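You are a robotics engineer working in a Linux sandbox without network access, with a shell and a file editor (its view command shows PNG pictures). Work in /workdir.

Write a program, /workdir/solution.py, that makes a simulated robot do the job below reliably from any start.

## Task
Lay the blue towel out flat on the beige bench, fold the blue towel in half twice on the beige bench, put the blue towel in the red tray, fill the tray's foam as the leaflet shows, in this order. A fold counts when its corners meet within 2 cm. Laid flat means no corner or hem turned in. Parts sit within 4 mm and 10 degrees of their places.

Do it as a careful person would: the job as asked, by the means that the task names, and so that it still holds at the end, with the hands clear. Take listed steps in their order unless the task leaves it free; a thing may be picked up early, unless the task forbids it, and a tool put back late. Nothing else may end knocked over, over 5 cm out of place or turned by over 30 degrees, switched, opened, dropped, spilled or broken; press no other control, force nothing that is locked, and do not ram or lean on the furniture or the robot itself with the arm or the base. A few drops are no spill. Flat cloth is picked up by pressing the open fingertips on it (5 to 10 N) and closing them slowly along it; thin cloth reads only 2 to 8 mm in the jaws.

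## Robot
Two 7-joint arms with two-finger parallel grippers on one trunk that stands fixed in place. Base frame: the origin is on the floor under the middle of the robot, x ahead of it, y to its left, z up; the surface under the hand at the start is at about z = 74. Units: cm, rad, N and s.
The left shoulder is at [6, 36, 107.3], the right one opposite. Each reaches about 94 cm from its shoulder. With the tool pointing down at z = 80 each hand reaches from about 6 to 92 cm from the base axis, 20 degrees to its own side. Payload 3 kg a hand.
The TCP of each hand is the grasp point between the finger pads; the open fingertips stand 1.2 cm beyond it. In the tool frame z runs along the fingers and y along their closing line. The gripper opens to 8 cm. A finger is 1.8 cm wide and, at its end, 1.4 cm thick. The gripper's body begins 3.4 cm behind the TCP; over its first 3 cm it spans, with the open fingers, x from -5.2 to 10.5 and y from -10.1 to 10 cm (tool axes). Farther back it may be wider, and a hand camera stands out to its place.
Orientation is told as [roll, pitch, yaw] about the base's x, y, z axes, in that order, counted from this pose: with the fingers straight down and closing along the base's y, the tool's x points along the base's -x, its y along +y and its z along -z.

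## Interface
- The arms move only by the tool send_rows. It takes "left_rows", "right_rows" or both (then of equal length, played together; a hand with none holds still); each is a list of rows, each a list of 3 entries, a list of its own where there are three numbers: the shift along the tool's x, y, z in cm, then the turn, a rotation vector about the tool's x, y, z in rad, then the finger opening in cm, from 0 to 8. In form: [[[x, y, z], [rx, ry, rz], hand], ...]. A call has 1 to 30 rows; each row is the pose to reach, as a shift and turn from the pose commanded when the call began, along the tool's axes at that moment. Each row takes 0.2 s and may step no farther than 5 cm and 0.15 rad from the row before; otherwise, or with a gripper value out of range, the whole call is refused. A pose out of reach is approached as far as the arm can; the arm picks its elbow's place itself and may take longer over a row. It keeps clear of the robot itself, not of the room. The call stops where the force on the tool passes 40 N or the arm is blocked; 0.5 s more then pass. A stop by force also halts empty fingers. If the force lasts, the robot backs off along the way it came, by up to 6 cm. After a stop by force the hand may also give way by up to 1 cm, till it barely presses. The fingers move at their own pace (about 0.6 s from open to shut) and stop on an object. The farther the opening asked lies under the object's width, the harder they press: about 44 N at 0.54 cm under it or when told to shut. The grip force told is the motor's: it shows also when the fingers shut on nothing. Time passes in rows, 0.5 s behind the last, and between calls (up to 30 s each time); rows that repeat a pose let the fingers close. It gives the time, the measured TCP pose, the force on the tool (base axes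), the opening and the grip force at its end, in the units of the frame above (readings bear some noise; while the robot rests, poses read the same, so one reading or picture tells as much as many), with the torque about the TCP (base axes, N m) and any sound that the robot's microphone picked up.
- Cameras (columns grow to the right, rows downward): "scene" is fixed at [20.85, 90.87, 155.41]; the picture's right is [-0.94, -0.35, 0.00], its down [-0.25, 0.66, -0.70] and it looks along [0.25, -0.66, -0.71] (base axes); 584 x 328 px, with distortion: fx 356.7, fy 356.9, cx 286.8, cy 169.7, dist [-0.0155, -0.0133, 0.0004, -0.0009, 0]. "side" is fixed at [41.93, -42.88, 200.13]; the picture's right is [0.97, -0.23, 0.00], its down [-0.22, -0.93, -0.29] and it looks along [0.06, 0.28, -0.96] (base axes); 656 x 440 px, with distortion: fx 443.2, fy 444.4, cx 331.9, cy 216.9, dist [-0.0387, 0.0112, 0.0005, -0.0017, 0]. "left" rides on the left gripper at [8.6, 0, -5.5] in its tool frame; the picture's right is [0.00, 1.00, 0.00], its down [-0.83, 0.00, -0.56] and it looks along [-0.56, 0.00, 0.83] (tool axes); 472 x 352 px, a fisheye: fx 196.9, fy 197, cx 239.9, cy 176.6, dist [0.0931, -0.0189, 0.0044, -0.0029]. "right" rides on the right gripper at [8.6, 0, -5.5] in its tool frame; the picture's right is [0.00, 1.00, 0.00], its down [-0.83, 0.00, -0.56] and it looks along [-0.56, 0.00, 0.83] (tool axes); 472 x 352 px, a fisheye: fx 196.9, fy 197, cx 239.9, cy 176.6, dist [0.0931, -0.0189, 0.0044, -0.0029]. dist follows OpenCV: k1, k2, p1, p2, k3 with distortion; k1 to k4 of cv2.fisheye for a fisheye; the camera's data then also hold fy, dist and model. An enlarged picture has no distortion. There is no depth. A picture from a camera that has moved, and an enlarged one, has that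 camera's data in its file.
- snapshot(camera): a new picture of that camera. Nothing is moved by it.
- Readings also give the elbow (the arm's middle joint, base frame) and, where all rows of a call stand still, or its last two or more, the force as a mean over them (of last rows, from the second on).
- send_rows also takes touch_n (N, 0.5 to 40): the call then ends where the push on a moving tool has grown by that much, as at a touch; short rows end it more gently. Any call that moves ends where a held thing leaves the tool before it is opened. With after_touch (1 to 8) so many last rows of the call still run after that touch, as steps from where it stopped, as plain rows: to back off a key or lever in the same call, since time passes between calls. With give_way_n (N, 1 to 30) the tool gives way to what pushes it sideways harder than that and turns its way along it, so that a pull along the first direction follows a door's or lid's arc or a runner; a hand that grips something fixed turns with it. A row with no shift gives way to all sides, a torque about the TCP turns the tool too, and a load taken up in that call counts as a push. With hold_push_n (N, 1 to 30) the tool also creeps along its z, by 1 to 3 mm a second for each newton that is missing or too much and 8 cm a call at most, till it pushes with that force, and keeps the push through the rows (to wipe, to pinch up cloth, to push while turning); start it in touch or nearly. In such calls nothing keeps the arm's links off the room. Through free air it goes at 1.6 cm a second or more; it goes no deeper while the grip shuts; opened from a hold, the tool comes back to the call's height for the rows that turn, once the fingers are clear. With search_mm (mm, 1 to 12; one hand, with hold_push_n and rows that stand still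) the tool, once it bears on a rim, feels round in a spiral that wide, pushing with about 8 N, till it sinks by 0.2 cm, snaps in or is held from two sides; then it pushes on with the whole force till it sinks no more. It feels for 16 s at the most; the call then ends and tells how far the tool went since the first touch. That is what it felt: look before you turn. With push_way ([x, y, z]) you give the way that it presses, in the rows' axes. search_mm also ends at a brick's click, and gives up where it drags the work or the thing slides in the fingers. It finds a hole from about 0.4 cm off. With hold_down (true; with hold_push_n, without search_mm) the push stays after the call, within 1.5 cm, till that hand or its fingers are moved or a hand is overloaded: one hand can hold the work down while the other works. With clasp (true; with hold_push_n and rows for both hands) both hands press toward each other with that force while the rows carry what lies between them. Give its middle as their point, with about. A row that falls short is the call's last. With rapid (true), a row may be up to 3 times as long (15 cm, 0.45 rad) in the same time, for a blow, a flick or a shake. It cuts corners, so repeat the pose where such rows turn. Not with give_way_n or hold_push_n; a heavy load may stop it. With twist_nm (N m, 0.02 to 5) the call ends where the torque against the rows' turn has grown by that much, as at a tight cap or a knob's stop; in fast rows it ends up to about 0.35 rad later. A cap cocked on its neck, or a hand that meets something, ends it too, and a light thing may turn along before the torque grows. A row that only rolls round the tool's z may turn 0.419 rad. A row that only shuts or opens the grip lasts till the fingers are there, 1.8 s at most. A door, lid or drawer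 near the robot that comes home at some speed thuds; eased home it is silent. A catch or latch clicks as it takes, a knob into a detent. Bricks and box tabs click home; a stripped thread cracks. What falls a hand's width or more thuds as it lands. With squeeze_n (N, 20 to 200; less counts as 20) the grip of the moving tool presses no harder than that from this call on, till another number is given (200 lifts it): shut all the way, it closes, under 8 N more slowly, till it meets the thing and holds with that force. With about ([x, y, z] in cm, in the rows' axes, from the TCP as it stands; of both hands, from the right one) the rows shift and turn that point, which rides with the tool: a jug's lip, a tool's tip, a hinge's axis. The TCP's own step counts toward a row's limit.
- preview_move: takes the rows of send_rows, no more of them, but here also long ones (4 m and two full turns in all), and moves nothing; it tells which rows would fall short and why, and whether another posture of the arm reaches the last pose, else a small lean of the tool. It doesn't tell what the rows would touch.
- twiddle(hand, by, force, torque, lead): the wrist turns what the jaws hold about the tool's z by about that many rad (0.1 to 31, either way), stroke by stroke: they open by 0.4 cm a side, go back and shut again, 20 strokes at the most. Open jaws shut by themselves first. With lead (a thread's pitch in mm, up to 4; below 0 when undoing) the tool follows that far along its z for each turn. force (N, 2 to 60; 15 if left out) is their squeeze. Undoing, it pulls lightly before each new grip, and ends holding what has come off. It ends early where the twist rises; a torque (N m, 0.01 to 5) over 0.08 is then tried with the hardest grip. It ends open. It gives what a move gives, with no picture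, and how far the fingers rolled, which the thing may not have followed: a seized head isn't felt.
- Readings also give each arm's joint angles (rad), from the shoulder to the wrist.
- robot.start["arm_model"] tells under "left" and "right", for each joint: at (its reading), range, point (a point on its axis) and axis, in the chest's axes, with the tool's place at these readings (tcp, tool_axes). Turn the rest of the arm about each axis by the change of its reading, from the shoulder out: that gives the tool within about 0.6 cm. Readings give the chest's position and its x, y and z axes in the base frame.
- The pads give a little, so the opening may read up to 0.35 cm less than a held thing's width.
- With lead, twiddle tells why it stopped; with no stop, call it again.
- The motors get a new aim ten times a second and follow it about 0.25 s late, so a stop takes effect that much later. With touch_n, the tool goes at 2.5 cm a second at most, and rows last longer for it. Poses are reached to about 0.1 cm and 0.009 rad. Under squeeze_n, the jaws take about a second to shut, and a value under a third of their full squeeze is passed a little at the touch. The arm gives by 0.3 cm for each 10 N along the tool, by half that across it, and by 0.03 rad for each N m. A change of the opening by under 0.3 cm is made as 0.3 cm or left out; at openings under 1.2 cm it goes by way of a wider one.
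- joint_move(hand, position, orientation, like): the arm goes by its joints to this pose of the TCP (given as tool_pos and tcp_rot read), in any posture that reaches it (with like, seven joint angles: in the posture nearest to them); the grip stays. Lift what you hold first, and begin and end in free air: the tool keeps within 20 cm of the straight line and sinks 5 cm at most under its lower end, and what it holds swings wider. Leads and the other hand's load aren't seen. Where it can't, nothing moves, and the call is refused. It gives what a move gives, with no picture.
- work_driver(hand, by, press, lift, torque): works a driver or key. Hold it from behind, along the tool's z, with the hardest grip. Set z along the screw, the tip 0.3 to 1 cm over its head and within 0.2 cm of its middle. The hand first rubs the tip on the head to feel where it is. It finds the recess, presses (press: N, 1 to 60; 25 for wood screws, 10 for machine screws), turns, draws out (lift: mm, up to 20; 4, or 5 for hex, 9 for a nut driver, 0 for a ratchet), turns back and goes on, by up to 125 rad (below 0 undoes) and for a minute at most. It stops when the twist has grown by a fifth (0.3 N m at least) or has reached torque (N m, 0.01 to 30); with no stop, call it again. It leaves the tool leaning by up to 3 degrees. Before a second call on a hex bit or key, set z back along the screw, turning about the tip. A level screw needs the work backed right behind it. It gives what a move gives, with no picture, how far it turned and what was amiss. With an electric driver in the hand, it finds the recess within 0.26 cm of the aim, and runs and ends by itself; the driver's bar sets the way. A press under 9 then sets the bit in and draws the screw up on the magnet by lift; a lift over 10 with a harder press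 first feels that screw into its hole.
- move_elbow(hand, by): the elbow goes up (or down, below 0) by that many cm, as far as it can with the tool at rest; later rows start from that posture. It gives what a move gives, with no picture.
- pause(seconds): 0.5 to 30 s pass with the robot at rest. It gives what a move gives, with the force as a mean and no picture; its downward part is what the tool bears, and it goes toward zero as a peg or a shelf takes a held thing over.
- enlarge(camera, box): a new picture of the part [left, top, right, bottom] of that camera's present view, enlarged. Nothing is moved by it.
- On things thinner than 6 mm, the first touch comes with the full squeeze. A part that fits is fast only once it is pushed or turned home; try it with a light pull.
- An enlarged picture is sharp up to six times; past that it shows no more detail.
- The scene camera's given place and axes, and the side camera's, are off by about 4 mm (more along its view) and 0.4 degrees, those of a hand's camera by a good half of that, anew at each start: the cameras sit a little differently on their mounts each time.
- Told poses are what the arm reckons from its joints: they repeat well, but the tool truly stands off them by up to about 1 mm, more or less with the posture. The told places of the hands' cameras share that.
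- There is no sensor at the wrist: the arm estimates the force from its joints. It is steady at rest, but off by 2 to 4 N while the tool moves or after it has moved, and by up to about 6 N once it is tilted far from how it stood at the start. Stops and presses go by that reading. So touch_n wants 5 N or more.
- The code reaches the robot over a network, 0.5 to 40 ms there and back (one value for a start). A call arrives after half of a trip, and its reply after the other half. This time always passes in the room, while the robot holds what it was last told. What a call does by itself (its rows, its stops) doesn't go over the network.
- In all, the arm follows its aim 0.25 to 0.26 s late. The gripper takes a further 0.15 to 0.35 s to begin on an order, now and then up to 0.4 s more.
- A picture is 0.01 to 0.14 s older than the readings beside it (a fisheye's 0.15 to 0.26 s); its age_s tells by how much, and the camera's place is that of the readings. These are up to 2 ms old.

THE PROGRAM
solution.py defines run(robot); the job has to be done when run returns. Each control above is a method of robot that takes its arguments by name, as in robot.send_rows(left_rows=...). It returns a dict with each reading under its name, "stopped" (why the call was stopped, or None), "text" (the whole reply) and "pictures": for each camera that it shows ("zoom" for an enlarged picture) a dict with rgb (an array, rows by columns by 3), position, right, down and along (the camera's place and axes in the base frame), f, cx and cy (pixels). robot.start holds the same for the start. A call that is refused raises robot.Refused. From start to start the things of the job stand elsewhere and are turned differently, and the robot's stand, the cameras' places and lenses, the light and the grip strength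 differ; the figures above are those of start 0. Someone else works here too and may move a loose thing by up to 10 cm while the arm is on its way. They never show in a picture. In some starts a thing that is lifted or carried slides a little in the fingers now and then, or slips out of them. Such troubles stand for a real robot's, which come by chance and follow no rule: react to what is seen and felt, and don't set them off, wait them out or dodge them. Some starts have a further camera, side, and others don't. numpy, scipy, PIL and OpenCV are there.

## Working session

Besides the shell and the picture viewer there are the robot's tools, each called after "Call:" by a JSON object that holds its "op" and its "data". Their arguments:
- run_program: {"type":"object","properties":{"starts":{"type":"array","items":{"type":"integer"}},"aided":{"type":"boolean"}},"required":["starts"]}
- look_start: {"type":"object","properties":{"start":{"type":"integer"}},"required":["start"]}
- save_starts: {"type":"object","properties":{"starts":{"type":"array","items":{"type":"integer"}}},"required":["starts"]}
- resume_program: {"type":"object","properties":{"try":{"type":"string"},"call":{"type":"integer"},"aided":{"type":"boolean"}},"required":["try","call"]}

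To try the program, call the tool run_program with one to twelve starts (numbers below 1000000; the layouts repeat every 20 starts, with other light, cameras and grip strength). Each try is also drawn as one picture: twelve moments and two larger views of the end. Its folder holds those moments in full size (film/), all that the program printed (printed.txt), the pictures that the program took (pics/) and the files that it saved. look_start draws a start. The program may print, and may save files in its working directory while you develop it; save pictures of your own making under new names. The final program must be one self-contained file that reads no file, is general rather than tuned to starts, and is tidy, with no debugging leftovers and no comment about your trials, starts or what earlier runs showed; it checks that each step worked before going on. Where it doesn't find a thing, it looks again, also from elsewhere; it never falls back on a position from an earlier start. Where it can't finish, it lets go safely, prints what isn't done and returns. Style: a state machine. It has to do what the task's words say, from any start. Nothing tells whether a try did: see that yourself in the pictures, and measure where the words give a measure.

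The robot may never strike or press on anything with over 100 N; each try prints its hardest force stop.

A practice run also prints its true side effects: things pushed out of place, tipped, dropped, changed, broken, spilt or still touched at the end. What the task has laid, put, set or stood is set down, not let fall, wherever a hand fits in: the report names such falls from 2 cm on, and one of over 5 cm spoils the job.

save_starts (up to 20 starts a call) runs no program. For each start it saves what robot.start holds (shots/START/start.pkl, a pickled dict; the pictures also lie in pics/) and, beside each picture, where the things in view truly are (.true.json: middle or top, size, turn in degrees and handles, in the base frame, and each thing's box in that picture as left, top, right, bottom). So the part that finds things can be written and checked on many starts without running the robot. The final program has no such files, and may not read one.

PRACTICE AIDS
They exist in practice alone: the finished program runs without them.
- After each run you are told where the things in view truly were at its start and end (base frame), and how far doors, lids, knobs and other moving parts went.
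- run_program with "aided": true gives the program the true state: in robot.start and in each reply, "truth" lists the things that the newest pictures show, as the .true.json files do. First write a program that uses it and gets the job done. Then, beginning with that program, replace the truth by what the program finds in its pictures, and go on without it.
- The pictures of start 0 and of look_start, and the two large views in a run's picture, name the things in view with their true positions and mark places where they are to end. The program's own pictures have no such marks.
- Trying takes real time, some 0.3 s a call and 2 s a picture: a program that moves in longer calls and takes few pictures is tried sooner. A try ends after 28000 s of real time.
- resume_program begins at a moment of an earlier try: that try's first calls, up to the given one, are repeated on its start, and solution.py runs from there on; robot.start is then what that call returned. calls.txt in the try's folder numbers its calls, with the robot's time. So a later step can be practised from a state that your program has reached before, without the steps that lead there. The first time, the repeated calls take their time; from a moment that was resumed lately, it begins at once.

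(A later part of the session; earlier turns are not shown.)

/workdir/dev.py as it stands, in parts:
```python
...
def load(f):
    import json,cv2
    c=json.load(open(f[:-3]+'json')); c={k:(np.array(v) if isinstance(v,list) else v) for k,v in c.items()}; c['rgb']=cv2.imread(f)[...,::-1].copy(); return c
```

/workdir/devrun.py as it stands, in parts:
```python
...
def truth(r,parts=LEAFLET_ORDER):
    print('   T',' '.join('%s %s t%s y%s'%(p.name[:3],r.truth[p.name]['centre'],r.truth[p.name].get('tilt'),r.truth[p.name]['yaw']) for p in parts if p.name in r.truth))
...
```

```bash
cd /workdir; sed -n '134,166p' runs/093_start308/calls.log | cut -c1-420; echo; sed -n '104,122p' runs/093_start304/calls.log | cut -c1-420
```

```text
134 joint_move hand=right position=[36.3831384391887,-6.7789579661559305,93.0] orientation=[-0.3368912855226473,-0.2453741536662455,1.303452684384946] like=[-0.3,0.9,1.1,2.6,-2.1,1.0,1.3] t221.3 |r0 [36.4,-6.8,93.05] [-0.34,-0.25,1.3] w7.98 g0.1 F[0.6,-0.5,0.2] q[-1.0,1.2,1.7,2.7,-1.7,1.2,0.6]
135 preview_move  !! every row is in reach
136 send_rows  t226.2 |l15 [52.5,-7.79,78.25] [0.0,-0.25,-1.88] w2.01 g0.1 F[2.0,1.0,-0.6] q[-0.3,1.2,1.1,1.8,-1.2,0.8,-0.6] |r15 [23.19,-3.75,77.48] [-0.34,-0.25,1.31] w4.48 g0.0 F[-1.2,-1.1,0.5] q[-1.5,-0.4,2.6,2.6,-2.1,0.1,2.0]
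137 send_rows  t226.9 |l1 [52.52,-7.83,76.16] [0.0,-0.25,-1.88] w2.01 g0.0 F[0.8,0.2,-1.9] q[-0.3,1.3,1.1,1.8,-1.2,0.8,-0.6] |r1 [23.13,-3.67,75.44] [-0.34,-0.25,1.31] w4.48 g0.0 F[-0.5,-0.1,2.3] q[-1.6,-0.4,2.7,2.6,-2.2,0.2,2.1]
138 send_rows  t228.4 |l5 [52.6,-7.83,75.64] [0.01,-0.25,-1.88] w2.01 g0.1 F[-0.3,0.4,7.3] q[-0.2,1.3,1.0,1.8,-1.2,0.8,-0.6] |r5 [23.2,-3.64,74.77] [-0.35,-0.25,1.31] w4.5 g1.2 F[-2.1,0.4,10.5] q[-1.7,-0.4,2.8,2.6,-2.2,0.2,2.1]
139 send_rows squeeze_n=200 t237.2 |l18 [52.6,-7.84,75.67] [0.01,-0.25,-1.88] w2.01 g0.0 F[-0.8,-0.3,0.3] q[-0.2,1.3,1.0,1.8,-1.2,0.8,-0.6] |r18 [24.32,-4.08,75.27] [-0.34,-0.24,1.3] w1.77 g0.2 F[0.3,0.9,4.4] q[-1.7,-0.4,2.7,2.5,-2.2,0.2,2.0] !! stopped in row 12 (right hand): the held thing left the tool; the commanded pose is now the measured one
140 send_rows squeeze_n=200 t244.2 |l7 [52.58,-7.86,75.65] [0.0,-0.25,-1.88] w2.03 g0.2 F[3.6,2.1,7.2] q[-0.2,1.3,1.0,1.8,-1.2,0.8,-0.6] |r7 [24.93,-4.28,75.66] [-0.34,-0.24,1.3] w0.3 g11.1 F[-1.9,-1.4,4.2] q[-1.7,-0.4,2.7,2.5,-2.2,0.1,2.0]
141 send_rows  t244.9 |l1 [52.39,-7.75,79.23] [-0.0,-0.25,-1.88] w2.01 g0.1 F[0.1,-0.8,-2.4] q[-0.3,1.2,1.1,1.8,-1.1,0.8,-0.6]
142 send_rows  t246.8 |l7 [26.88,9.3,79.32] [0.06,-0.25,-1.88] w3.63 g0.1 F[1.7,-2.7,-3.7] q[-0.8,0.8,1.1,2.8,-1.7,0.5,0.1]
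143 send_rows  t247.5 |l1 [26.87,9.28,76.18] [0.05,-0.25,-1.88] w3.63 g0.0 F[1.2,0.7,-1.3] q[-0.7,0.9,1.0,2.7,-1.9,0.5,0.1]
144 send_rows  t249.1 |l5 [26.86,9.3,75.54] [0.05,-0.25,-1.88] w3.63 g0.5 F[1.9,4.4,-0.2] q[-0.7,0.9,1.0,2.7,-1.9,0.5,0.1] !! stopped in row 5 (left hand): the force on the tool passed its limit at 40 N (the readings are from after the stop); the commanded pose is now the measured one
145 send_rows  t249.8 |l1 [26.86,9.3,75.52] [0.06,-0.25,-1.89] w3.63 g0.0 F[2.4,7.3,8.4] q[-0.7,0.9,1.0,2.7,-1.9,0.5,0.2]
146 send_rows squeeze_n=200 t251.0 |l14 [26.88,9.34,75.56] [0.05,-0.24,-1.89] w3.14 g0.2 F[2.6,0.6,-0.8] q[-0.7,0.9,1.0,2.7,-1.9,0.5,0.1] |r14 [24.91,-4.3,75.77] [-0.34,-0.24,1.3] w0.29 g11.2 F[-0.3,0.7,2.2] q[-1.7,-0.4,2.7,2.6,-2.2,0.1,2.0] !! stopped in row 2 (left hand): the force on the tool passed its limit at 40 N (the readings are from after the stop); the commanded pose is now the measured one
147 send_rows squeeze_n=200 t259.4 |l13 [28.11,8.77,75.84] [0.15,-0.26,-1.9] w0.34 g9.4 F[0.4,0.7,-0.2] q[-0.7,0.9,1.0,2.7,-2.1,0.5,0.3] |r13 [24.93,-4.3,75.7] [-0.34,-0.25,1.31] w0.29 g11.2 F[0.0,1.0,4.6] q[-1.7,-0.4,2.7,2.5,-2.3,0.1,2.0]
148 send_rows  t261.2 |l4 [30.86,7.93,78.5] [0.15,-0.26,-1.9] w0.17 g41.9 F[1.4,2.0,-2.9] q[-0.7,0.8,1.1,2.7,-1.9,0.4,0.1] |r4 [27.58,-5.13,78.45] [-0.34,-0.24,1.31] w0.21 g8.3 F[-0.4,0.5,0.3] q[-1.7,-0.3,2.6,2.6,-2.2,0.1,1.9]
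149 send_rows  t265.9 |l21 [50.94,1.48,84.09] [0.0,-0.25,-1.88] w0.17 g42.0 F[-0.1,0.0,-1.6] q[-0.6,1.0,1.2,2.1,-1.1,0.8,-0.7] |r21 [46.13,-10.94,83.93] [0.0,-0.25,1.27] w0.21 g7.9 F[-0.3,-0.7,0.9] q[-2.4,-0.5,2.7,2.1,-2.3,-0.6,1.6]
150 enlarge camera=right box=[42,32,235,200]
151 send_rows  t267.8 |l7 [56.78,-0.0,77.5] [0.0,-0.25,-1.88] w0.17 g42.0 F[1.3,1.0,1.0] q[-0.4,1.2,1.0,1.9,-1.1,0.8,-0.7] |r7 [51.93,-12.31,77.27] [0.0,-0.25,1.27] w0.21 g8.0 F[1.2,0.4,1.7] q[-2.6,-0.8,2.8,1.8,-2.3,-0.6,1.5]
152 send_rows  t269.1 |l4 [56.91,-0.04,76.63] [0.0,-0.26,-1.88] w0.17 g42.1 F[1.6,1.0,5.6] q[-0.4,1.2,1.0,1.9,-1.1,0.8,-0.7] |r4 [52.01,-12.29,76.31] [0.0,-0.25,1.27] w0.21 g8.1 F[-0.6,1.8,3.7] q[-2.6,-0.8,2.8,1.8,-2.3,-0.6,1.5]
153 send_rows  t272.8 |l9 [58.72,-0.55,76.39] [0.0,-0.25,-1.88] w3.97 g0.0 F[1.6,0.8,-2.8] q[-0.4,1.2,1.0,1.8,-1.1,0.8,-0.8] |r9 [53.82,-12.96,76.15] [-0.0,-0.25,1.27] w4.01 g0.0 F[-1.0,-0.1,-0.1] q[-2.6,-0.8,2.8,1.8,-2.3,-0.6,1.5]
154 send_rows  t273.6 |l13 [58.75,-0.55,80.39] [0.0,-0.25,-1.88] w3.97 g0.0 F[0.8,0.1,-3.0] q[-0.4,1.2,1.1,1.8,-1.0,0.8,-0.8] |r13 [53.84,-12.97,76.28] [-0.0,-0.25,1.27] w4.01 g0.2 F[-1.0,-0.9,-0.6] q[-2.6,-0.8,2.9,1.8,-2.3,-0.6,1.5] !! right hand out of reach,approached as far as the arm can: row 1 (row 1: joint 3,6 at its end (1 is at the shoulder); short by 3.9 cm and 0.0 rad)
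155 send_rows  t275.1 |l3 [58.74,-0.55,80.39] [0.0,-0.25,-1.88] w7.98 g0.0 F[0.8,0.5,-1.8] q[-0.4,1.2,1.1,1.8,-1.0,0.8,-0.8]
156 send_rows  t276.1 |l2 [58.67,-0.56,88.02] [0.0,-0.25,-1.88] w7.98 g0.1 F[2.1,0.9,-1.2] q[-0.5,1.1,1.2,1.9,-0.9,0.9,-0.8]
157 send_rows  t277.6 |r3 [53.8,-12.95,76.3] [-0.0,-0.25,1.26] w5.51 g0.0 F[0.6,0.5,-1.0] q[-2.6,-0.8,2.9,1.8,-2.3,-0.6,1.5]
158 send_rows  t278.3 |r3 [53.62,-13.11,78.19] [-0.02,-0.26,1.26] w5.51 g0.1 F[-0.2,-1.0,0.1] q[-2.6,-0.8,2.8,1.8,-2.3,-0.6,1.5] !! right hand out of reach,approached as far as the arm can: row 1 (row 1: joint 3,6 at its end (1 is at the shoulder); short by 2.0 cm and 0.017 rad)
159 send_rows  t279.2 |l1 [58.7,-0.58,92.0] [0.0,-0.25,-1.88] w7.98 g0.0 F[1.4,2.1,-1.9] q[-0.5,1.0,1.3,1.9,-0.9,1.0,-0.8]
160 joint_move hand=left position=[41.92454425575764,22.985054099311856,104.0] orientation=[0.0,0.0,-1.5707963267948963] like=[-0.7,1.1,1.4,2.1,-1.1,1.4,-0.3] t281.1 |l0 [41.92,22.99,103.95] [0.0,-0.0,-1.57] w7.98 g0.0 F[0.9,0.1,-1.2] q[-1.3,1.6,2.1,2.5,-1.2,1.8,-0.3]
161 send_rows  t282.3 |r4 [53.53,-13.15,79.28] [-0.03,-0.26,1.27] w8.0 g0.1 F[0.1,0.5,0.8] q[-2.6,-0.7,2.9,1.8,-2.4,-0.6,1.6] !! right hand out of reach,approached as far as the arm can: row 1 (row 1: joint 3,6 at its end (1 is at the shoulder); short by 2.3 cm and 0.0 rad)
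162 joint_move hand=right position=[41.92454425575764,-21.014945900688144,104.0] orientation=[0.0,0.0,1.5707963267948963] like=[-0.7,1.1,1.4,2.1,-1.1,1.4,-0.3] t286.6 |r0 [41.93,-20.98,103.96] [0.0,0.0,1.57] w8.0 g0.2 F[0.0,0.9,-0.6] q[-1.5,1.1,2.1,2.5,-0.9,1.4,-0.5]
163 send_rows  t288.5 |l7 [46.1,37.75,108.09] [-0.0,0.0,-0.9] w7.98 g0.0 F[0.9,0.4,-2.2] q[-1.6,1.4,2.1,2.4,-1.1,1.8,-0.0] |r7 [43.99,-21.01,104.02] [0.0,0.0,1.57] w8.0 g0.0 F[-0.4,0.4,-0.4] q[-1.5,1.0,2.0,2.5,-0.9,1.4,-0.5]
164 send_rows  t291.6 |r13 [53.14,-4.4,108.35] [0.0,0.3,0.0] w8.0 g0.1 F[0.4,0.5,0.8] q[-0.5,0.5,1.3,1.7,-0.3,1.5,0.8]
165 enlarge camera=right box=[142,27,336,217]
166 preview_move  !! every row is in reach

104 enlarge camera=right box=[143,28,336,217]
105 joint_move hand=right position=[46.146196932805644,-9.174313081737376,88.0] orientation=[-0.33689128552264724,-0.2453741536662455,1.2645387506236423] like=[-0.3,0.9,1.1,2.6,-2.1,1.0,1.3] t207.3 |r0 [46.15,-9.23,88.03] [-0.34,-0.24,1.27] w7.95 g0.0 F[2.7,1.3,0.5] q[-0.8,0.5,1.3,2.5,-1.6,0.5,0.6]
106 preview_move  !! every row is in reach
107 send_rows  t211.1 |l15 [72.46,-11.32,78.37] [0.08,-0.27,-1.93] w1.97 g0.1 F[0.5,0.2,1.6] q[0.1,1.6,1.2,0.8,-1.0,1.1,-1.1] |r15 [43.05,-5.9,77.61] [-0.33,-0.25,1.26] w4.55 g0.1 F[1.7,0.4,0.3] q[-0.5,0.8,1.0,2.4,-2.0,0.7,0.9]
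108 send_rows  t211.9 |l1 [72.49,-11.35,76.32] [0.08,-0.27,-1.93] w1.97 g0.1 F[0.9,-1.1,1.1] q[0.2,1.6,1.1,0.7,-1.0,1.1,-1.2] |r1 [43.04,-5.87,75.47] [-0.33,-0.25,1.26] w4.55 g0.0 F[1.6,1.4,-1.0] q[-0.5,0.9,1.0,2.4,-2.0,0.7,0.9]
109 send_rows  t213.4 |l5 [72.55,-11.32,75.77] [0.08,-0.27,-1.93] w2.0 g0.8 F[-0.1,-0.7,9.3] q[0.2,1.6,1.0,0.7,-0.9,1.1,-1.2] |r5 [43.02,-5.86,74.82] [-0.34,-0.25,1.26] w4.59 g1.7 F[2.2,-0.6,7.1] q[-0.4,0.9,0.9,2.4,-2.1,0.7,0.9]
110 send_rows squeeze_n=200 t217.2 |l18 [72.53,-11.32,75.8] [0.08,-0.27,-1.93] w1.97 g0.2 F[1.1,-0.1,1.4] q[0.2,1.6,1.0,0.7,-0.9,1.1,-1.2] |r18 [44.04,-6.27,75.26] [-0.34,-0.25,1.26] w2.06 g1.0 F[1.1,1.5,0.7] q[-0.5,0.9,0.9,2.4,-2.1,0.7,0.9] !! stopped in row 11 (right hand): the held thing left the tool; the commanded pose is now the measured one
111 send_rows squeeze_n=200 t224.5 |l8 [72.47,-11.28,75.77] [0.08,-0.27,-1.93] w1.92 g0.1 F[5.2,-1.8,8.4] q[0.2,1.6,1.0,0.7,-0.9,1.1,-1.2] |r8 [44.89,-6.64,75.68] [-0.33,-0.24,1.27] w0.38 g2.8 F[1.4,0.3,-0.2] q[-0.5,0.9,0.9,2.4,-2.0,0.7,0.9]
112 send_rows  t225.4 |l1 [72.31,-11.3,79.22] [0.08,-0.27,-1.93] w1.97 g0.0 F[1.6,-1.5,0.0] q[0.1,1.5,1.0,0.8,-0.9,1.1,-1.1]
113 send_rows  t227.5 |l7 [47.46,6.67,79.22] [0.06,-0.25,-1.92] w3.58 g0.1 F[0.9,-0.4,1.6] q[-0.7,1.0,1.1,2.3,-1.2,0.6,-0.6]
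114 send_rows  t229.0 |l1 [47.46,6.69,76.06] [0.06,-0.25,-1.92] w3.58 g0.0 F[0.8,-0.7,-0.6] q[-0.6,1.0,1.0,2.3,-1.3,0.5,-0.6]
115 send_rows  t230.5 |l5 [47.51,6.75,75.56] [0.05,-0.25,-1.92] w3.57 g0.1 F[0.9,1.4,8.3] q[-0.6,1.0,1.0,2.3,-1.3,0.5,-0.6]
116 send_rows squeeze_n=200 t233.9 |l14 [48.05,6.58,75.56] [0.08,-0.24,-1.93] w1.48 g0.1 F[-0.5,-0.9,3.9] q[-0.6,1.0,1.0,2.2,-1.3,0.5,-0.6] |r14 [44.89,-6.64,75.71] [-0.33,-0.24,1.27] w0.38 g2.6 F[0.9,0.6,0.9] q[-0.5,0.9,0.9,2.4,-2.0,0.7,0.9] !! stopped in row 8 (left hand): the held thing left the tool; the commanded pose is now the measured one
117 send_rows squeeze_n=200 t235.6 |l7 [48.5,6.31,75.6] [0.1,-0.25,-1.93] w1.39 g0.0 F[1.5,2.3,1.2] q[-0.6,1.0,0.9,2.2,-1.3,0.5,-0.6] |r7 [44.89,-6.63,75.72] [-0.33,-0.24,1.27] w0.36 g2.8 F[0.9,0.8,0.6] q[-0.5,0.9,0.9,2.4,-2.0,0.7,0.9] !! stopped in row 3 (left hand): the held thing left the tool; the commanded pose is now the measured one
118 send_rows squeeze_n=200 t238.0 |l5 [48.81,6.13,75.98] [0.15,-0.25,-1.94] w0.36 g26.1 F[-0.6,-1.0,5.8] q[-0.6,1.0,0.9,2.2,-1.4,0.5,-0.5] |r5 [44.88,-6.63,75.73] [-0.33,-0.24,1.27] w0.36 g3.0 F[1.0,0.3,0.4] q[-0.5,0.9,0.9,2.4,-2.0,0.7,0.9]
119 send_rows  t239.5 |l4 [51.43,5.3,78.49] [0.14,-0.25,-1.94] w0.2 g26.1 F[1.4,-3.3,0.5] q[-0.6,1.0,1.0,2.2,-1.3,0.5,-0.6] |r4 [47.5,-7.63,78.47] [-0.34,-0.25,1.27] w0.27 g26.0 F[1.4,0.3,-1.7] q[-0.5,0.8,1.0,2.4,-1.9,0.6,0.8]
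120 send_rows  t244.2 |l21 [71.24,-2.11,84.05] [0.0,-0.25,-1.92] w0.2 g26.2 F[0.7,0.2,0.4] q[-0.2,1.3,1.1,1.2,-0.9,1.1,-1.1] |r21 [65.85,-14.19,84.0] [-0.0,-0.25,1.22] w0.27 g25.8 F[1.6,1.0,0.3] q[-0.7,1.0,1.1,1.9,-1.1,0.7,-0.3]
121 enlarge camera=right box=[45,31,237,201]
122 send_rows  t246.4 |l7 [76.82,-4.25,77.5] [0.08,-0.26,-1.93] w0.2 g26.2 F[1.3,0.6,-1.2] q[0.1,1.5,1.0,0.7,-0.9,1.1,-1.3] |r7 [71.38,-16.31,77.39] [-0.0,-0.25,1.22] w0.27 g25.7 F[0.9,0.9,0.5] q[-0.6,1.2,1.0,1.7,-1.1,0.8,-0.4]
```

```bash
cd /workdir; python - <<'E'
import pickle
T=pickle.load(open('data/truth.pkl','rb'))
for k in (0,8,3): print(T[k]['beige bench_top'])
E
grep -n "def find_edge" -A 22 src/1_see.py
for d in runs/0[89]*; do grep -h -A7 '^  jut' $d/log.txt 2>/dev/null | grep -E 'jut|shut|look[02]' | sed -E 's/.*(shut .*)/\1/; s/^\[look[02]\].* top [0-9.]* ?(.*)/=> \1/' | tr '\n' ' ' | sed "s/  jut/\n${d#runs/} jut/g"; done; echo
```

```text
{'name': 'beige bench', 'top': [59.7, -2.0, 74.0], 'size': [118.0, 47.5], 'yaw': -90.0}
{'name': 'beige bench', 'top': [49.8, 8.0, 74.0], 'size': [118.0, 47.5], 'yaw': -90.0}
{'name': 'beige bench', 'top': [69.8, 8.0, 74.0], 'size': [118.0, 47.5], 'yaw': -90.0}
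117:def find_edge(view, paper, farthest, depth, ys):
118-    """The x of the bench's front edge."""
119-    shade, xs = np.clip((view.rgb / paper).max(-1), 0.5, 1.0), farthest - np.arange(0, depth, 0.05)
120-    return xs[rises(view, shade, grid(xs, ys, [BENCH_Z])[:, :, 0], vec(0.2, 0, 0)).argmax()]
121-
122-
123-def find_bench(view, paper, tray):
124-    """The bench's front edge, its left end and the pose of the leaflet's lower right corner."""
125-    edge = find_edge(view, paper, tray[0] - 16, 15, tray[1] + np.arange(45, 75))
126-    shade, ys = np.clip((view.rgb / paper).max(-1), 0.57, 1.0), tray[1] + np.arange(60, 105, 0.1)
127-    lines = grid(edge + np.arange(2, 22), ys, [BENCH_Z])[:, :, 0].swapaxes(0, 1)
128-    end = ys[rises(view, shade, lines, vec(0, -0.4, 0)).argmax()]
129-    v = view.tint(paper)[1]
130-    shade = np.clip(v, 0, 0.07) * (v < 0.2)
131-    feet = grid(edge + np.arange(20, 44, 0.2), [end - 25], [BENCH_Z], np.arange(-0.25, 0.25, 0.01)).reshape(-1, 4)
132-    line = np.outer(np.arange(-15, 10, 0.5), [0, 1, 0])
133-    foot = feet[rises(view, shade, np.array([posed(line, f) for f in feet]), vec(0.35, 0, 0)).argmax()]
134-    margin = posed(grid([0.6], np.arange(0, -36, -0.2), [0])[0, :, 0], foot)
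135-    corner = margin[np.cumsum(view.sample(shade, margin) - 0.035).argmax()]
136-    return edge, end, vec(corner[0] - 0.6, corner[1], BENCH_Z, foot[3])
137-
138-
139-def find_parts(view, paper, hidden, floors):

085_start280 jut 2.01 edge -0.78 shut [0.2, 0.39] lifted [0.2, 0.27] 
085_start292 jut 2.37 edge -0.79 shut [0.63, 0.36] lifted [0.2, 0.26] 
085_start294 jut 2.15 edge -0.70 shut [0.22, 0.43] lifted [0.22, 0.29] 
085_start296 jut 1.18 edge 0.09 shut [0.29, 0.34] lifted [0.29, 0.29] 
093_start303 jut 3.10 edge -0.60 shut [0.24, 0.24] lifted [0.17, 0.24] => meet 1.9 
093_start304 jut 2.73 edge -0.89 shut [0.36, 0.36] lifted [0.2, 0.27] => MEET 2.1 
093_start308 jut 2.43 edge -1.13 shut [0.34, 0.29] lifted [0.17, 0.21] 
093_start308 jut 2.06 edge -1.03 shut [0.21, 0.29] lifted [0.21, 0.23] 
093_start311 jut 2.15 edge -0.61 shut [0.22, 0.35] lifted [0.22, 0.3] => MEET 1.8 
093_start315 jut 2.54 edge -1.00 shut [0.02, 0.36] lifted [0.02, 0.34] => meet 0.4 
093_start315 jut 2.45 edge -1.10 shut [0.59, 0.23] lifted [0.25, 0.23] => meet 1.4 
093_start317 jut 2.64 edge -0.77 shut [0.55, 0.32] lifted [0.22, 0.31] 
```

```bash
cd /workdir; python - <<'E'
import pickle,glob,numpy as np,cv2
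T=pickle.load(open('data/truth.pkl','rb'))
ims=[]
for d,n in (('093_start308',110),('093_start315',188),('093_start303',170),('093_start311',161),('093_start304',86)):
    (rim,rgb,o),tr=pickle.load(open(f'runs/{d}/look0_{n}.pkl','rb'))
    no=int(d[9:])%20; e=T[no]['beige bench_top']['top'][0]-23.75
    print(d,rgb.shape,o,e)
    c=int(round((e-o[0])/0.1))
    prof=np.median(rgb[:,max(c-25,0):c+15].astype(float),0).max(-1)
    print(c,prof.astype(int))
    im=rgb[150:300,max(c-25,0):c+35].copy(); im=cv2.resize(im,None,fx=4,fy=4,interpolation=cv2.INTER_NEAREST); im[:40,(c-max(c-25,0))*4]=(255,0,0); ims.append(im)
cv2.imwrite('tmp/a.png',np.hstack(ims)[...,::-1])
E
sed -n 1,60p src/1_see.py; grep -n "def rises" -A 6 src/1_see.py
```

```text
093_start308 (460, 460, 3) [ 20.87454426 -23.3149459 ] 26.049999999999997
52 [ 73  73  73  73  73  73  74  74  74  73  73  73  74  75  90 121 145 154
 160 166 171 175 178 181 184 187 188 189 189 189 189 188 186 182 172 156
 155 162 169 171]
093_start315 (460, 460, 3) [ 31.05051707 -18.39086722] 36.05
50 [ 93  93  93  93  93  94  94  94  95  95  95  94  94  94 102 131 161 172
 179 187 193 198 202 206 209 211 212 213 213 214 213 212 213 209 203 197
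 184 179 190 194]
093_start303 (460, 460, 3) [ 41.896393  -23.5608961] 46.05
42 [ 59  59  59  60  60  60  60  60  60  61  61  61  61  61  62  62  62  63
  77 108 124 131 136 141 144 147 149 151 152 153 154 155 155 156 156 156
 156 157 157 157]
093_start311 (460, 460, 3) [ 26.39359366 -38.4459074 ] 30.950000000000003
46 [ 69  70  71  73  74  74  75  76  76  76  78  79  79  78  78  77  77  78
  98 122 143 152 159 164 168 172 175 178 180 181 182 184 184 185 185 185
 186 186 185 182]
093_start304 (460, 460, 3) [ 40.95777989 -28.52907776] 45.95
50 [ 59  59  60  59  60  60  60  61  61  61  61  61  61  61  62  67  86 111
 127 134 139 143 146 149 151 153 154 155 156 157 158 159 159 159 159 159
 158 151 145 146]
# ---------------------------------------------------------------- seeing

def project(cam, points):
    """Pixels of base-frame points in a picture."""
    d = np.asarray(points, float) - cam["position"]
    x, y, z = d @ cam["right"], d @ cam["down"], d @ cam["along"]
    if cam.get("model") == "fisheye":
        r = np.hypot(x, y) + 1e-9
        t = np.arctan2(r, z)
        scale = t * np.polyval([*cam["dist"][3::-1], 1], t * t) / r
    else:
        scale = 1 / np.maximum(z, 1e-3)
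    return np.stack([cam["f"] * x * scale + cam["cx"], cam.get("fy", cam["f"]) * y * scale + cam["cy"]], -1)


class TopView:
    """A picture redrawn as a map of a level plane: columns run along x, rows along y."""

    def __init__(self, cam, centre, half, z=BENCH_Z, res=0.1):
        half = np.broadcast_to(half, 2)
        self.eye, self.origin, self.z, self.res = vec(*cam["position"]), vec(*centre[:2]) - half, z, res
        self.xy = np.stack(np.meshgrid(*(o + np.arange(0, 2 * h, res) for o, h in zip(self.origin, half))), -1)
        uv = project(cam, np.dstack([self.xy, np.full(self.xy.shape[:2], z)])).astype(np.float32)
        self.seen = ((uv > 0) & (uv < np.array(cam["rgb"].shape[1::-1]) - 1)).all(-1)
        smooth = cv2.GaussianBlur(cam["rgb"].astype(np.float32), (0, 0), 0.8)
        self.rgb = cv2.remap(smooth, uv[..., 0], uv[..., 1], cv2.INTER_LINEAR)

    def place(self, pixels):
        return self.origin + np.asarray(pixels, float) * self.res

    def cast(self, points):
        """Where points in space show on the map."""
        d = np.asarray(points, float) - self.eye
        return self.eye[:2] + d[..., :2] * (self.z - self.eye[2]) / np.minimum(d[..., 2:], -1.0)

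    def sample(self, image, points):
        pixels = (self.cast(points) - self.origin) / self.res
        return map_coordinates(image, [pixels[..., 1], pixels[..., 0]], order=1, mode="nearest")

    def silhouette(self, points, margin=0.0):
        pixels = np.clip((self.cast(points) - self.origin) / self.res, -9999, 9999).astype(np.int32)
        mask, hull = np.zeros(self.seen.shape, np.uint8), cv2.convexHull(pixels)
        cv2.fillConvexPoly(mask, hull, 1)
        cv2.polylines(mask, [hull], True, 1, 1 + int(2 * margin / self.res))
        return mask > 0

    def tint(self, paper):
        """Redness and blueness beside the bench's own colour, and brightness beside the pixel's surroundings."""
        c = self.rgb / paper + 0.08
        around = cv2.morphologyEx(c.max(-1), cv2.MORPH_CLOSE, np.ones((int(1.7 / self.res) | 1,) * 2))
        return np.log(c[..., 0] / c[..., 1]), np.log(c[..., 2] / c[..., 1]), c.max(-1) / around

    def patches(self, mask, least, speck=0.0, gap=0.0):
        """The rims of a mask's patches of at least that area, largest first."""
        mask = (mask & self.seen).astype(np.uint8)
        for operation, size in ((cv2.MORPH_OPEN, speck), (cv2.MORPH_CLOSE, gap)):
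            kernel = cv2.getStructuringElement(cv2.MORPH_ELLIPSE, (int(size / self.res) | 1,) * 2)
            mask = cv2.morphologyEx(mask, operation, kernel)
        rims = sorted(cv2.findContours(mask, cv2.RETR_LIST, cv2.CHAIN_APPROX_NONE)[0], key=cv2.contourArea)
        return [self.place(rim[:, 0]) for rim in rims[::-1] if cv2.contourArea(rim) * self.res ** 2 > least]
111:def rises(view, shade, lines, across):
112-    """How much a shade rises across each of the lines."""
113-    rise = view.sample(shade, lines + across) - view.sample(shade, lines - across)
114-    return 0.7 * np.median(rise, -1) + 0.3 * rise.mean(-1)
115-
116-
117-def find_edge(view, paper, farthest, depth, ys):
```

View /workdir/tmp/a.png

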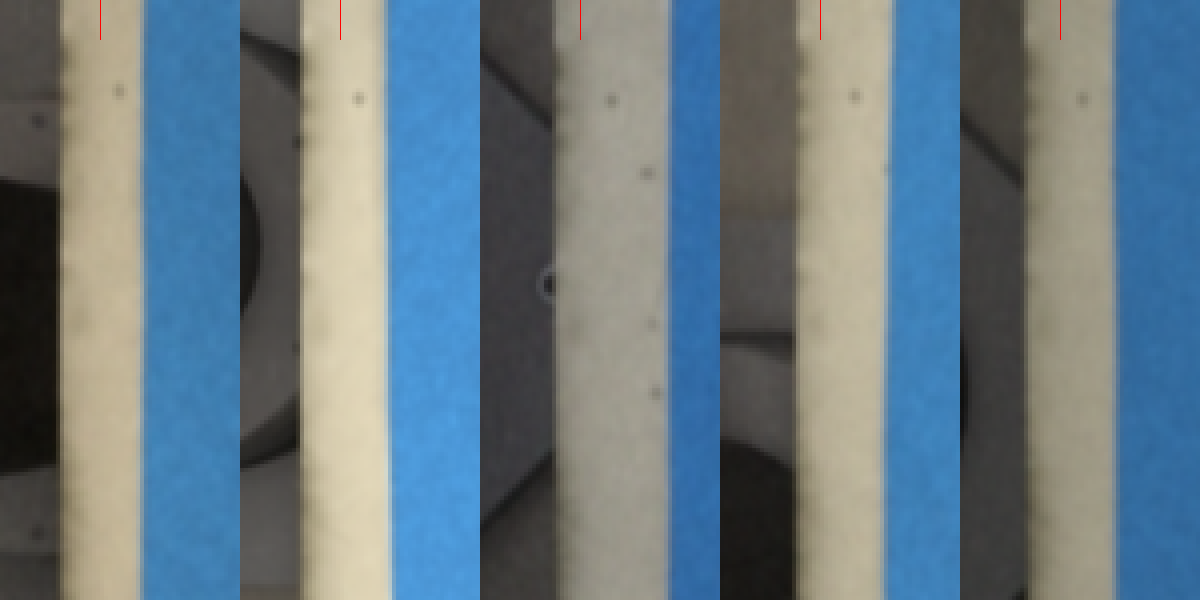

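```bash
cd /workdir; sed -n '74,82p' runs/093_start311/calls.log | sed 's/|l[^|]*|/|/; s/!!.*limit/!!/; s/(the read.*//' | cut -c1-200; echo; sed -n '112,120p' runs/093_start308/calls.log | sed 's/|l[^|]*|/|/; s/!!.*limit/!!/; s/(the read.*//' | cut -c1-200; echo; echo "postures at force stops:"; for d in runs/0[789]*; do grep -h 'passed its limit' $d/calls.log 2>/dev/null | python -c "
import sys,re
last=None
for l in sys.stdin:
    h=re.search(r'\((left|right) hand\)',l); 
    if not h: continue
    h=h[1][0]; m=re.search(r'\|'+h+r'\d+ (\S+) (\S+) w(\S+) g\S+ F(\S+) q(\S+)',l); n=int(l.split()[0])
    if m and (last is None or n-last>4): print('$d'[5:],n,h,m[1],m[2],m[5])
    last=n
"; done | tail -50; sed -n '95,98p' runs/093_start317/calls.log | cut -c1-400; sed -n '182,184p' runs/093_start303/calls.log | cut -c1-400;  sed -n '27,30p' runs/093_start308/calls.log | cut -c1-300
```

```text
74 send_rows  t126.0 |r1 [49.37,-30.81,75.94] [0.0,0.0,1.57] w4.4 g0.1 F[-0.2,0.6,0.0] q[-1.0,0.8,0.9,2.4,-1.3,0.6,-0.6]
75 send_rows  t127.5 |r5 [49.41,-30.83,75.35] [-0.0,0.0,1.57] w4.4 g0.5 F[-9.6,-8.8,34.7] q[-1.0,0.8,0.9,2.4,-1.3,0.6,-0.6]
76 send_rows squeeze_n=200 t128.6 |r7 [49.37,-30.89,75.46] [0.0,0.0,1.57] w3.4 g0.0 F[-1.9,-0.3,1.5] q[-1.0,0.8,0.9,2.4,-1.3,0.6,-0.6] !! at 40 N 
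77 send_rows squeeze_n=200 t129.6 |r7 [49.48,-30.81,75.4] [0.0,0.0,1.56] w2.7 g0.0 F[-1.8,-0.3,2.6] q[-1.0,0.8,0.9,2.4,-1.3,0.6,-0.6] !! at 40 N 
78 send_rows squeeze_n=200 t132.4 |r6 [49.3,-30.8,75.46] [0.0,0.0,1.57] w0.16 g40.0 F[-1.5,-0.4,1.1] q[-1.0,0.8,0.9,2.4,-1.3,0.6,-0.6] !! at 40 N 
79 send_rows squeeze_n=200 t133.7 |r3 [49.36,-30.77,75.48] [0.0,0.0,1.57] w0.16 g40.1 F[-1.2,-0.4,2.5] q[-1.0,0.8,0.9,2.4,-1.3,0.6,-0.6] !! at 40 N 
80 send_rows squeeze_n=200 t134.7 |r1 [49.44,-30.75,75.36] [-0.0,0.0,1.57] w0.16 g40.4 F[-9.2,-10.4,31.3] q[-1.0,0.8,0.9,2.4,-1.3,0.6,-0.6] !! at 40 N 
81 send_rows  t136.0 |r4 [49.43,-30.37,78.4] [0.0,0.0,1.57] w0.16 g40.2 F[-1.5,-0.2,-0.6] q[-1.1,0.7,1.0,2.5,-1.2,0.6,-0.6]
82 send_rows  t137.9 |r7 [49.51,-30.1,93.04] [0.0,0.0,1.57] w0.16 g40.8 F[-0.2,0.3,-2.0] q[-1.6,0.6,1.7,2.5,-0.8,0.9,-0.9]

112 send_rows  t180.2 |r1 [43.95,-15.4,75.97] [-0.0,-0.0,1.58] w4.41 g0.0 F[0.3,-0.1,0.9] q[-0.8,0.9,1.0,2.4,-1.4,0.7,-0.2]
113 send_rows  t181.7 |r5 [43.97,-15.41,75.43] [0.0,-0.0,1.58] w4.41 g0.1 F[0.8,0.5,3.8] q[-0.7,0.9,1.0,2.4,-1.4,0.7,-0.2]
114 send_rows squeeze_n=200 t183.8 |r7 [43.99,-15.47,75.4] [0.0,0.0,1.58] w1.94 g0.1 F[0.2,-0.9,5.4] q[-0.7,0.9,1.0,2.4,-1.4,0.7,-0.2] !! at 40 N 
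115 send_rows squeeze_n=200 t186.4 |r5 [43.97,-15.49,75.45] [0.0,0.0,1.57] w0.29 g9.1 F[-0.7,0.2,0.3] q[-0.7,0.9,1.0,2.4,-1.4,0.7,-0.2] !! at 40 N 
116 send_rows squeeze_n=200 t187.5 |r3 [43.95,-15.55,75.45] [0.0,0.0,1.57] w0.29 g9.8 F[-0.6,0.4,1.3] q[-0.7,0.9,1.0,2.4,-1.4,0.7,-0.2] !! at 40 N 
117 send_rows squeeze_n=200 t188.4 |r1 [43.95,-15.56,75.41] [0.0,0.0,1.57] w0.29 g9.6 F[-0.6,-0.5,1.5] q[-0.7,0.9,1.0,2.4,-1.4,0.7,-0.2] !! at 40 N 
118 send_rows squeeze_n=200 t189.1 |r1 [43.97,-15.53,75.41] [0.0,0.0,1.57] w0.29 g9.0 F[-3.0,-7.4,14.2] q[-0.7,0.9,1.0,2.4,-1.4,0.7,-0.1]
119 send_rows  t189.8 |r4 [44.0,-15.53,75.42] [0.0,0.0,1.57] w0.29 g9.3 F[-2.1,-2.4,6.8] q[-0.7,0.9,1.0,2.4,-1.4,0.7,-0.2] !! at 40 N 
120 send_rows  t191.3 |r4 [43.98,-15.16,78.46] [0.0,0.0,1.57] w0.29 g9.3 F[-0.7,0.4,-0.2] q[-0.8,0.8,1.1,2.5,-1.3,0.7,-0.2]

postures at force stops:
085_start283 142 r [73.04,-11.38,97.71] [0.02,0.0,0.73] [-0.4,1.0,1.2,1.4,-0.9,1.3,0.0]
085_start296 110 r [40.28,-2.19,75.49] [-0.32,-0.23,1.32] [-0.3,0.9,1.0,2.4,-2.0,0.7,0.9]
085_start296 115 l [45.28,9.79,75.55] [0.05,-0.24,-1.91] [-0.7,0.9,0.9,2.4,-1.3,0.5,-0.6]
085_start296 203 l [62.34,8.46,109.34] [-0.03,-0.0,-0.04] [-0.6,0.6,1.4,1.7,-0.6,1.3,0.8]
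093_start308 114 r [43.99,-15.47,75.4] [0.0,0.0,1.58] [-0.7,0.9,1.0,2.4,-1.4,0.7,-0.2]
093_start308 144 l [26.86,9.3,75.54] [0.05,-0.25,-1.88] [-0.7,0.9,1.0,2.7,-1.9,0.5,0.1]
093_start308 185 r [33.52,-15.57,75.54] [-0.0,-0.01,1.67] [-0.7,0.7,1.0,2.7,-1.6,0.6,0.0]
093_start308 223 r [32.34,-14.15,75.46] [-0.01,0.0,0.82] [-0.4,0.6,0.8,2.7,-1.5,0.4,0.9]
093_start308 253 r [30.69,-15.33,75.46] [-0.02,-0.0,1.95] [-0.8,0.9,1.1,2.7,-1.7,0.7,-0.2]
093_start308 289 r [43.94,-15.5,75.41] [0.0,0.0,1.58] [-0.7,0.9,1.0,2.4,-1.4,0.7,-0.2]
093_start311 76 r [49.37,-30.89,75.46] [0.0,0.0,1.57] [-1.0,0.8,0.9,2.4,-1.3,0.6,-0.6]
093_start311 165 r [49.34,-30.75,75.46] [0.0,0.0,1.57] [-0.6,0.5,0.5,2.5,-0.9,0.3,-0.8]
093_start311 282 r [38.61,-28.81,75.56] [0.0,0.0,0.68] [-1.0,0.6,0.9,2.7,-1.5,0.5,0.6]
093_start311 314 r [48.32,-14.22,75.38] [0.0,0.0,1.78] [-0.6,0.8,0.9,2.3,-1.3,0.7,-0.5]
093_start311 324 r [46.97,-14.9,75.44] [-0.0,0.0,1.78] [-0.6,0.8,0.9,2.4,-1.3,0.6,-0.5]
093_start315 217 l [38.5,16.52,75.58] [0.09,-0.24,-1.93] [-0.9,0.9,0.9,2.6,-1.6,0.4,-0.4]
093_start317 97 r [39.4,-5.7,89.6] [0.0,0.0,-0.34] [-1.1,-0.1,1.9,2.6,0.2,0.6,0.9]
95 send_rows  t172.7 |l4 [58.05,0.01,75.62] [0.0,-0.0,2.79] w0.25 g21.1 F[0.7,1.8,3.8] q[-0.4,1.4,1.2,1.7,-1.5,1.2,-2.2] |r4 [29.11,10.65,75.73] [0.0,0.0,-0.35] w0.31 g3.4 F[-0.7,0.3,2.1] q[-1.4,-0.7,2.6,2.2,0.8,0.5,0.9]
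96 send_rows  t180.0 |l9 [58.7,1.89,75.61] [0.0,-0.0,2.79] w3.95 g0.0 F[0.9,-0.4,-0.2] q[-0.5,1.4,1.2,1.8,-1.5,1.2,-2.2] |r9 [29.77,12.48,75.72] [-0.0,0.0,-0.35] w4.01 g0.2 F[-1.1,-0.7,0.1] q[-1.4,-0.7,2.6,2.2,0.8,0.5,0.9]
97 send_rows  t182.2 |l27 [49.5,9.81,89.49] [0.0,0.01,2.8] w3.95 g0.0 F[0.6,0.7,-0.7] q[-0.9,1.2,1.5,2.3,-1.3,1.3,-2.1] |r27 [39.4,-5.7,89.6] [0.0,0.0,-0.34] w4.01 g0.0 F[-0.5,1.1,-1.0] q[-1.1,-0.1,1.9,2.6,0.2,0.6,0.9] !! stopped in row 8 (right hand): the force on the tool passed its limit at 40 N (the readings are from after the stop); the commanded pose is now the measured one
98 send_rows  t183.7 |l3 [49.55,9.77,89.49] [0.0,0.01,2.8] w7.94 g0.1 F[0.4,0.5,0.2] q[-0.9,1.2,1.5,2.3,-1.3,1.3,-2.1]
182 send_rows  t367.5 |l27 [71.85,-15.27,93.13] [0.06,0.19,2.79] w0.24 g42.5 F[0.0,0.8,-2.2] q[0.2,1.4,1.3,0.7,-1.3,1.3,-2.5] |r27 [43.64,-4.96,92.81] [0.0,0.0,-0.34] w0.24 g42.1 F[-1.9,0.7,1.4] q[-0.6,0.2,1.3,2.4,-0.2,0.7,1.2]
183 send_rows  t371.7 |l14 [76.25,-3.83,79.85] [0.02,0.09,2.79] w0.24 g43.2 F[0.9,0.8,-0.5] q[0.1,1.5,1.2,0.8,-1.3,1.3,-2.7] |r14 [47.26,5.67,80.53] [0.0,0.0,-0.34] w0.24 g42.8 F[-1.2,1.4,1.0] q[0.7,0.5,0.1,2.1,-0.1,0.5,1.2] !! right hand out of reach,approached as far as the arm can: row 11 (row 11: the arm would meet the other arm; short by 1.5 cm and 0.0 rad)
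184 send_rows  t373.2 |l3 [76.26,-3.82,79.81] [0.01,0.08,2.79] w3.03 g0.0 F[1.1,1.2,-0.8] q[0.1,1.5,1.2,0.8,-1.3,1.3,-2.7]
27 send_rows touch_n=6 t37.3 |l4 [31.78,62.97,77.98] [0.0,-0.3,-1.04] w2.19 g42.4 F[2.4,1.3,-0.8] q[-1.2,0.6,0.2,2.1,-2.9,-0.6,0.8] !! stopped in row 4 (left hand): the force on the tool changed by as much as was asked; the commanded pose now lies on the row's line,as far along as the tool got
28 send_rows  t38.6 |l3 [31.78,62.97,77.97] [0.0,-0.3,-1.04] w3.19 g0.1 F[2.7,0.8,-1.4] q[-1.2,0.6,0.2,2.1,-2.9,-0.6,0.8]
29 send_rows  t39.3 |l4 [31.72,62.88,78.89] [0.0,-0.3,-1.04] w3.19 g0.0 F[2.1,0.5,-2.0] q[-1.2,0.6,0.2,2.1,-2.9,-0.6,0.8] !! left hand out of reach,approached as far as the arm can: row 1 (row 1: joint 5,6 at its end (1 is at the shoulder); short by 2.1 cm and 0.0 rad)
30 send_rows  t40.8 |l3 [31.72,62.88,78.89] [0.0,-0.3,-1.04] w4.69 g0.0 F[2.8,0.8,-2.3] q[-1.2,0.6,0.2,2.1,-2.9,-0.6,0.8]
```

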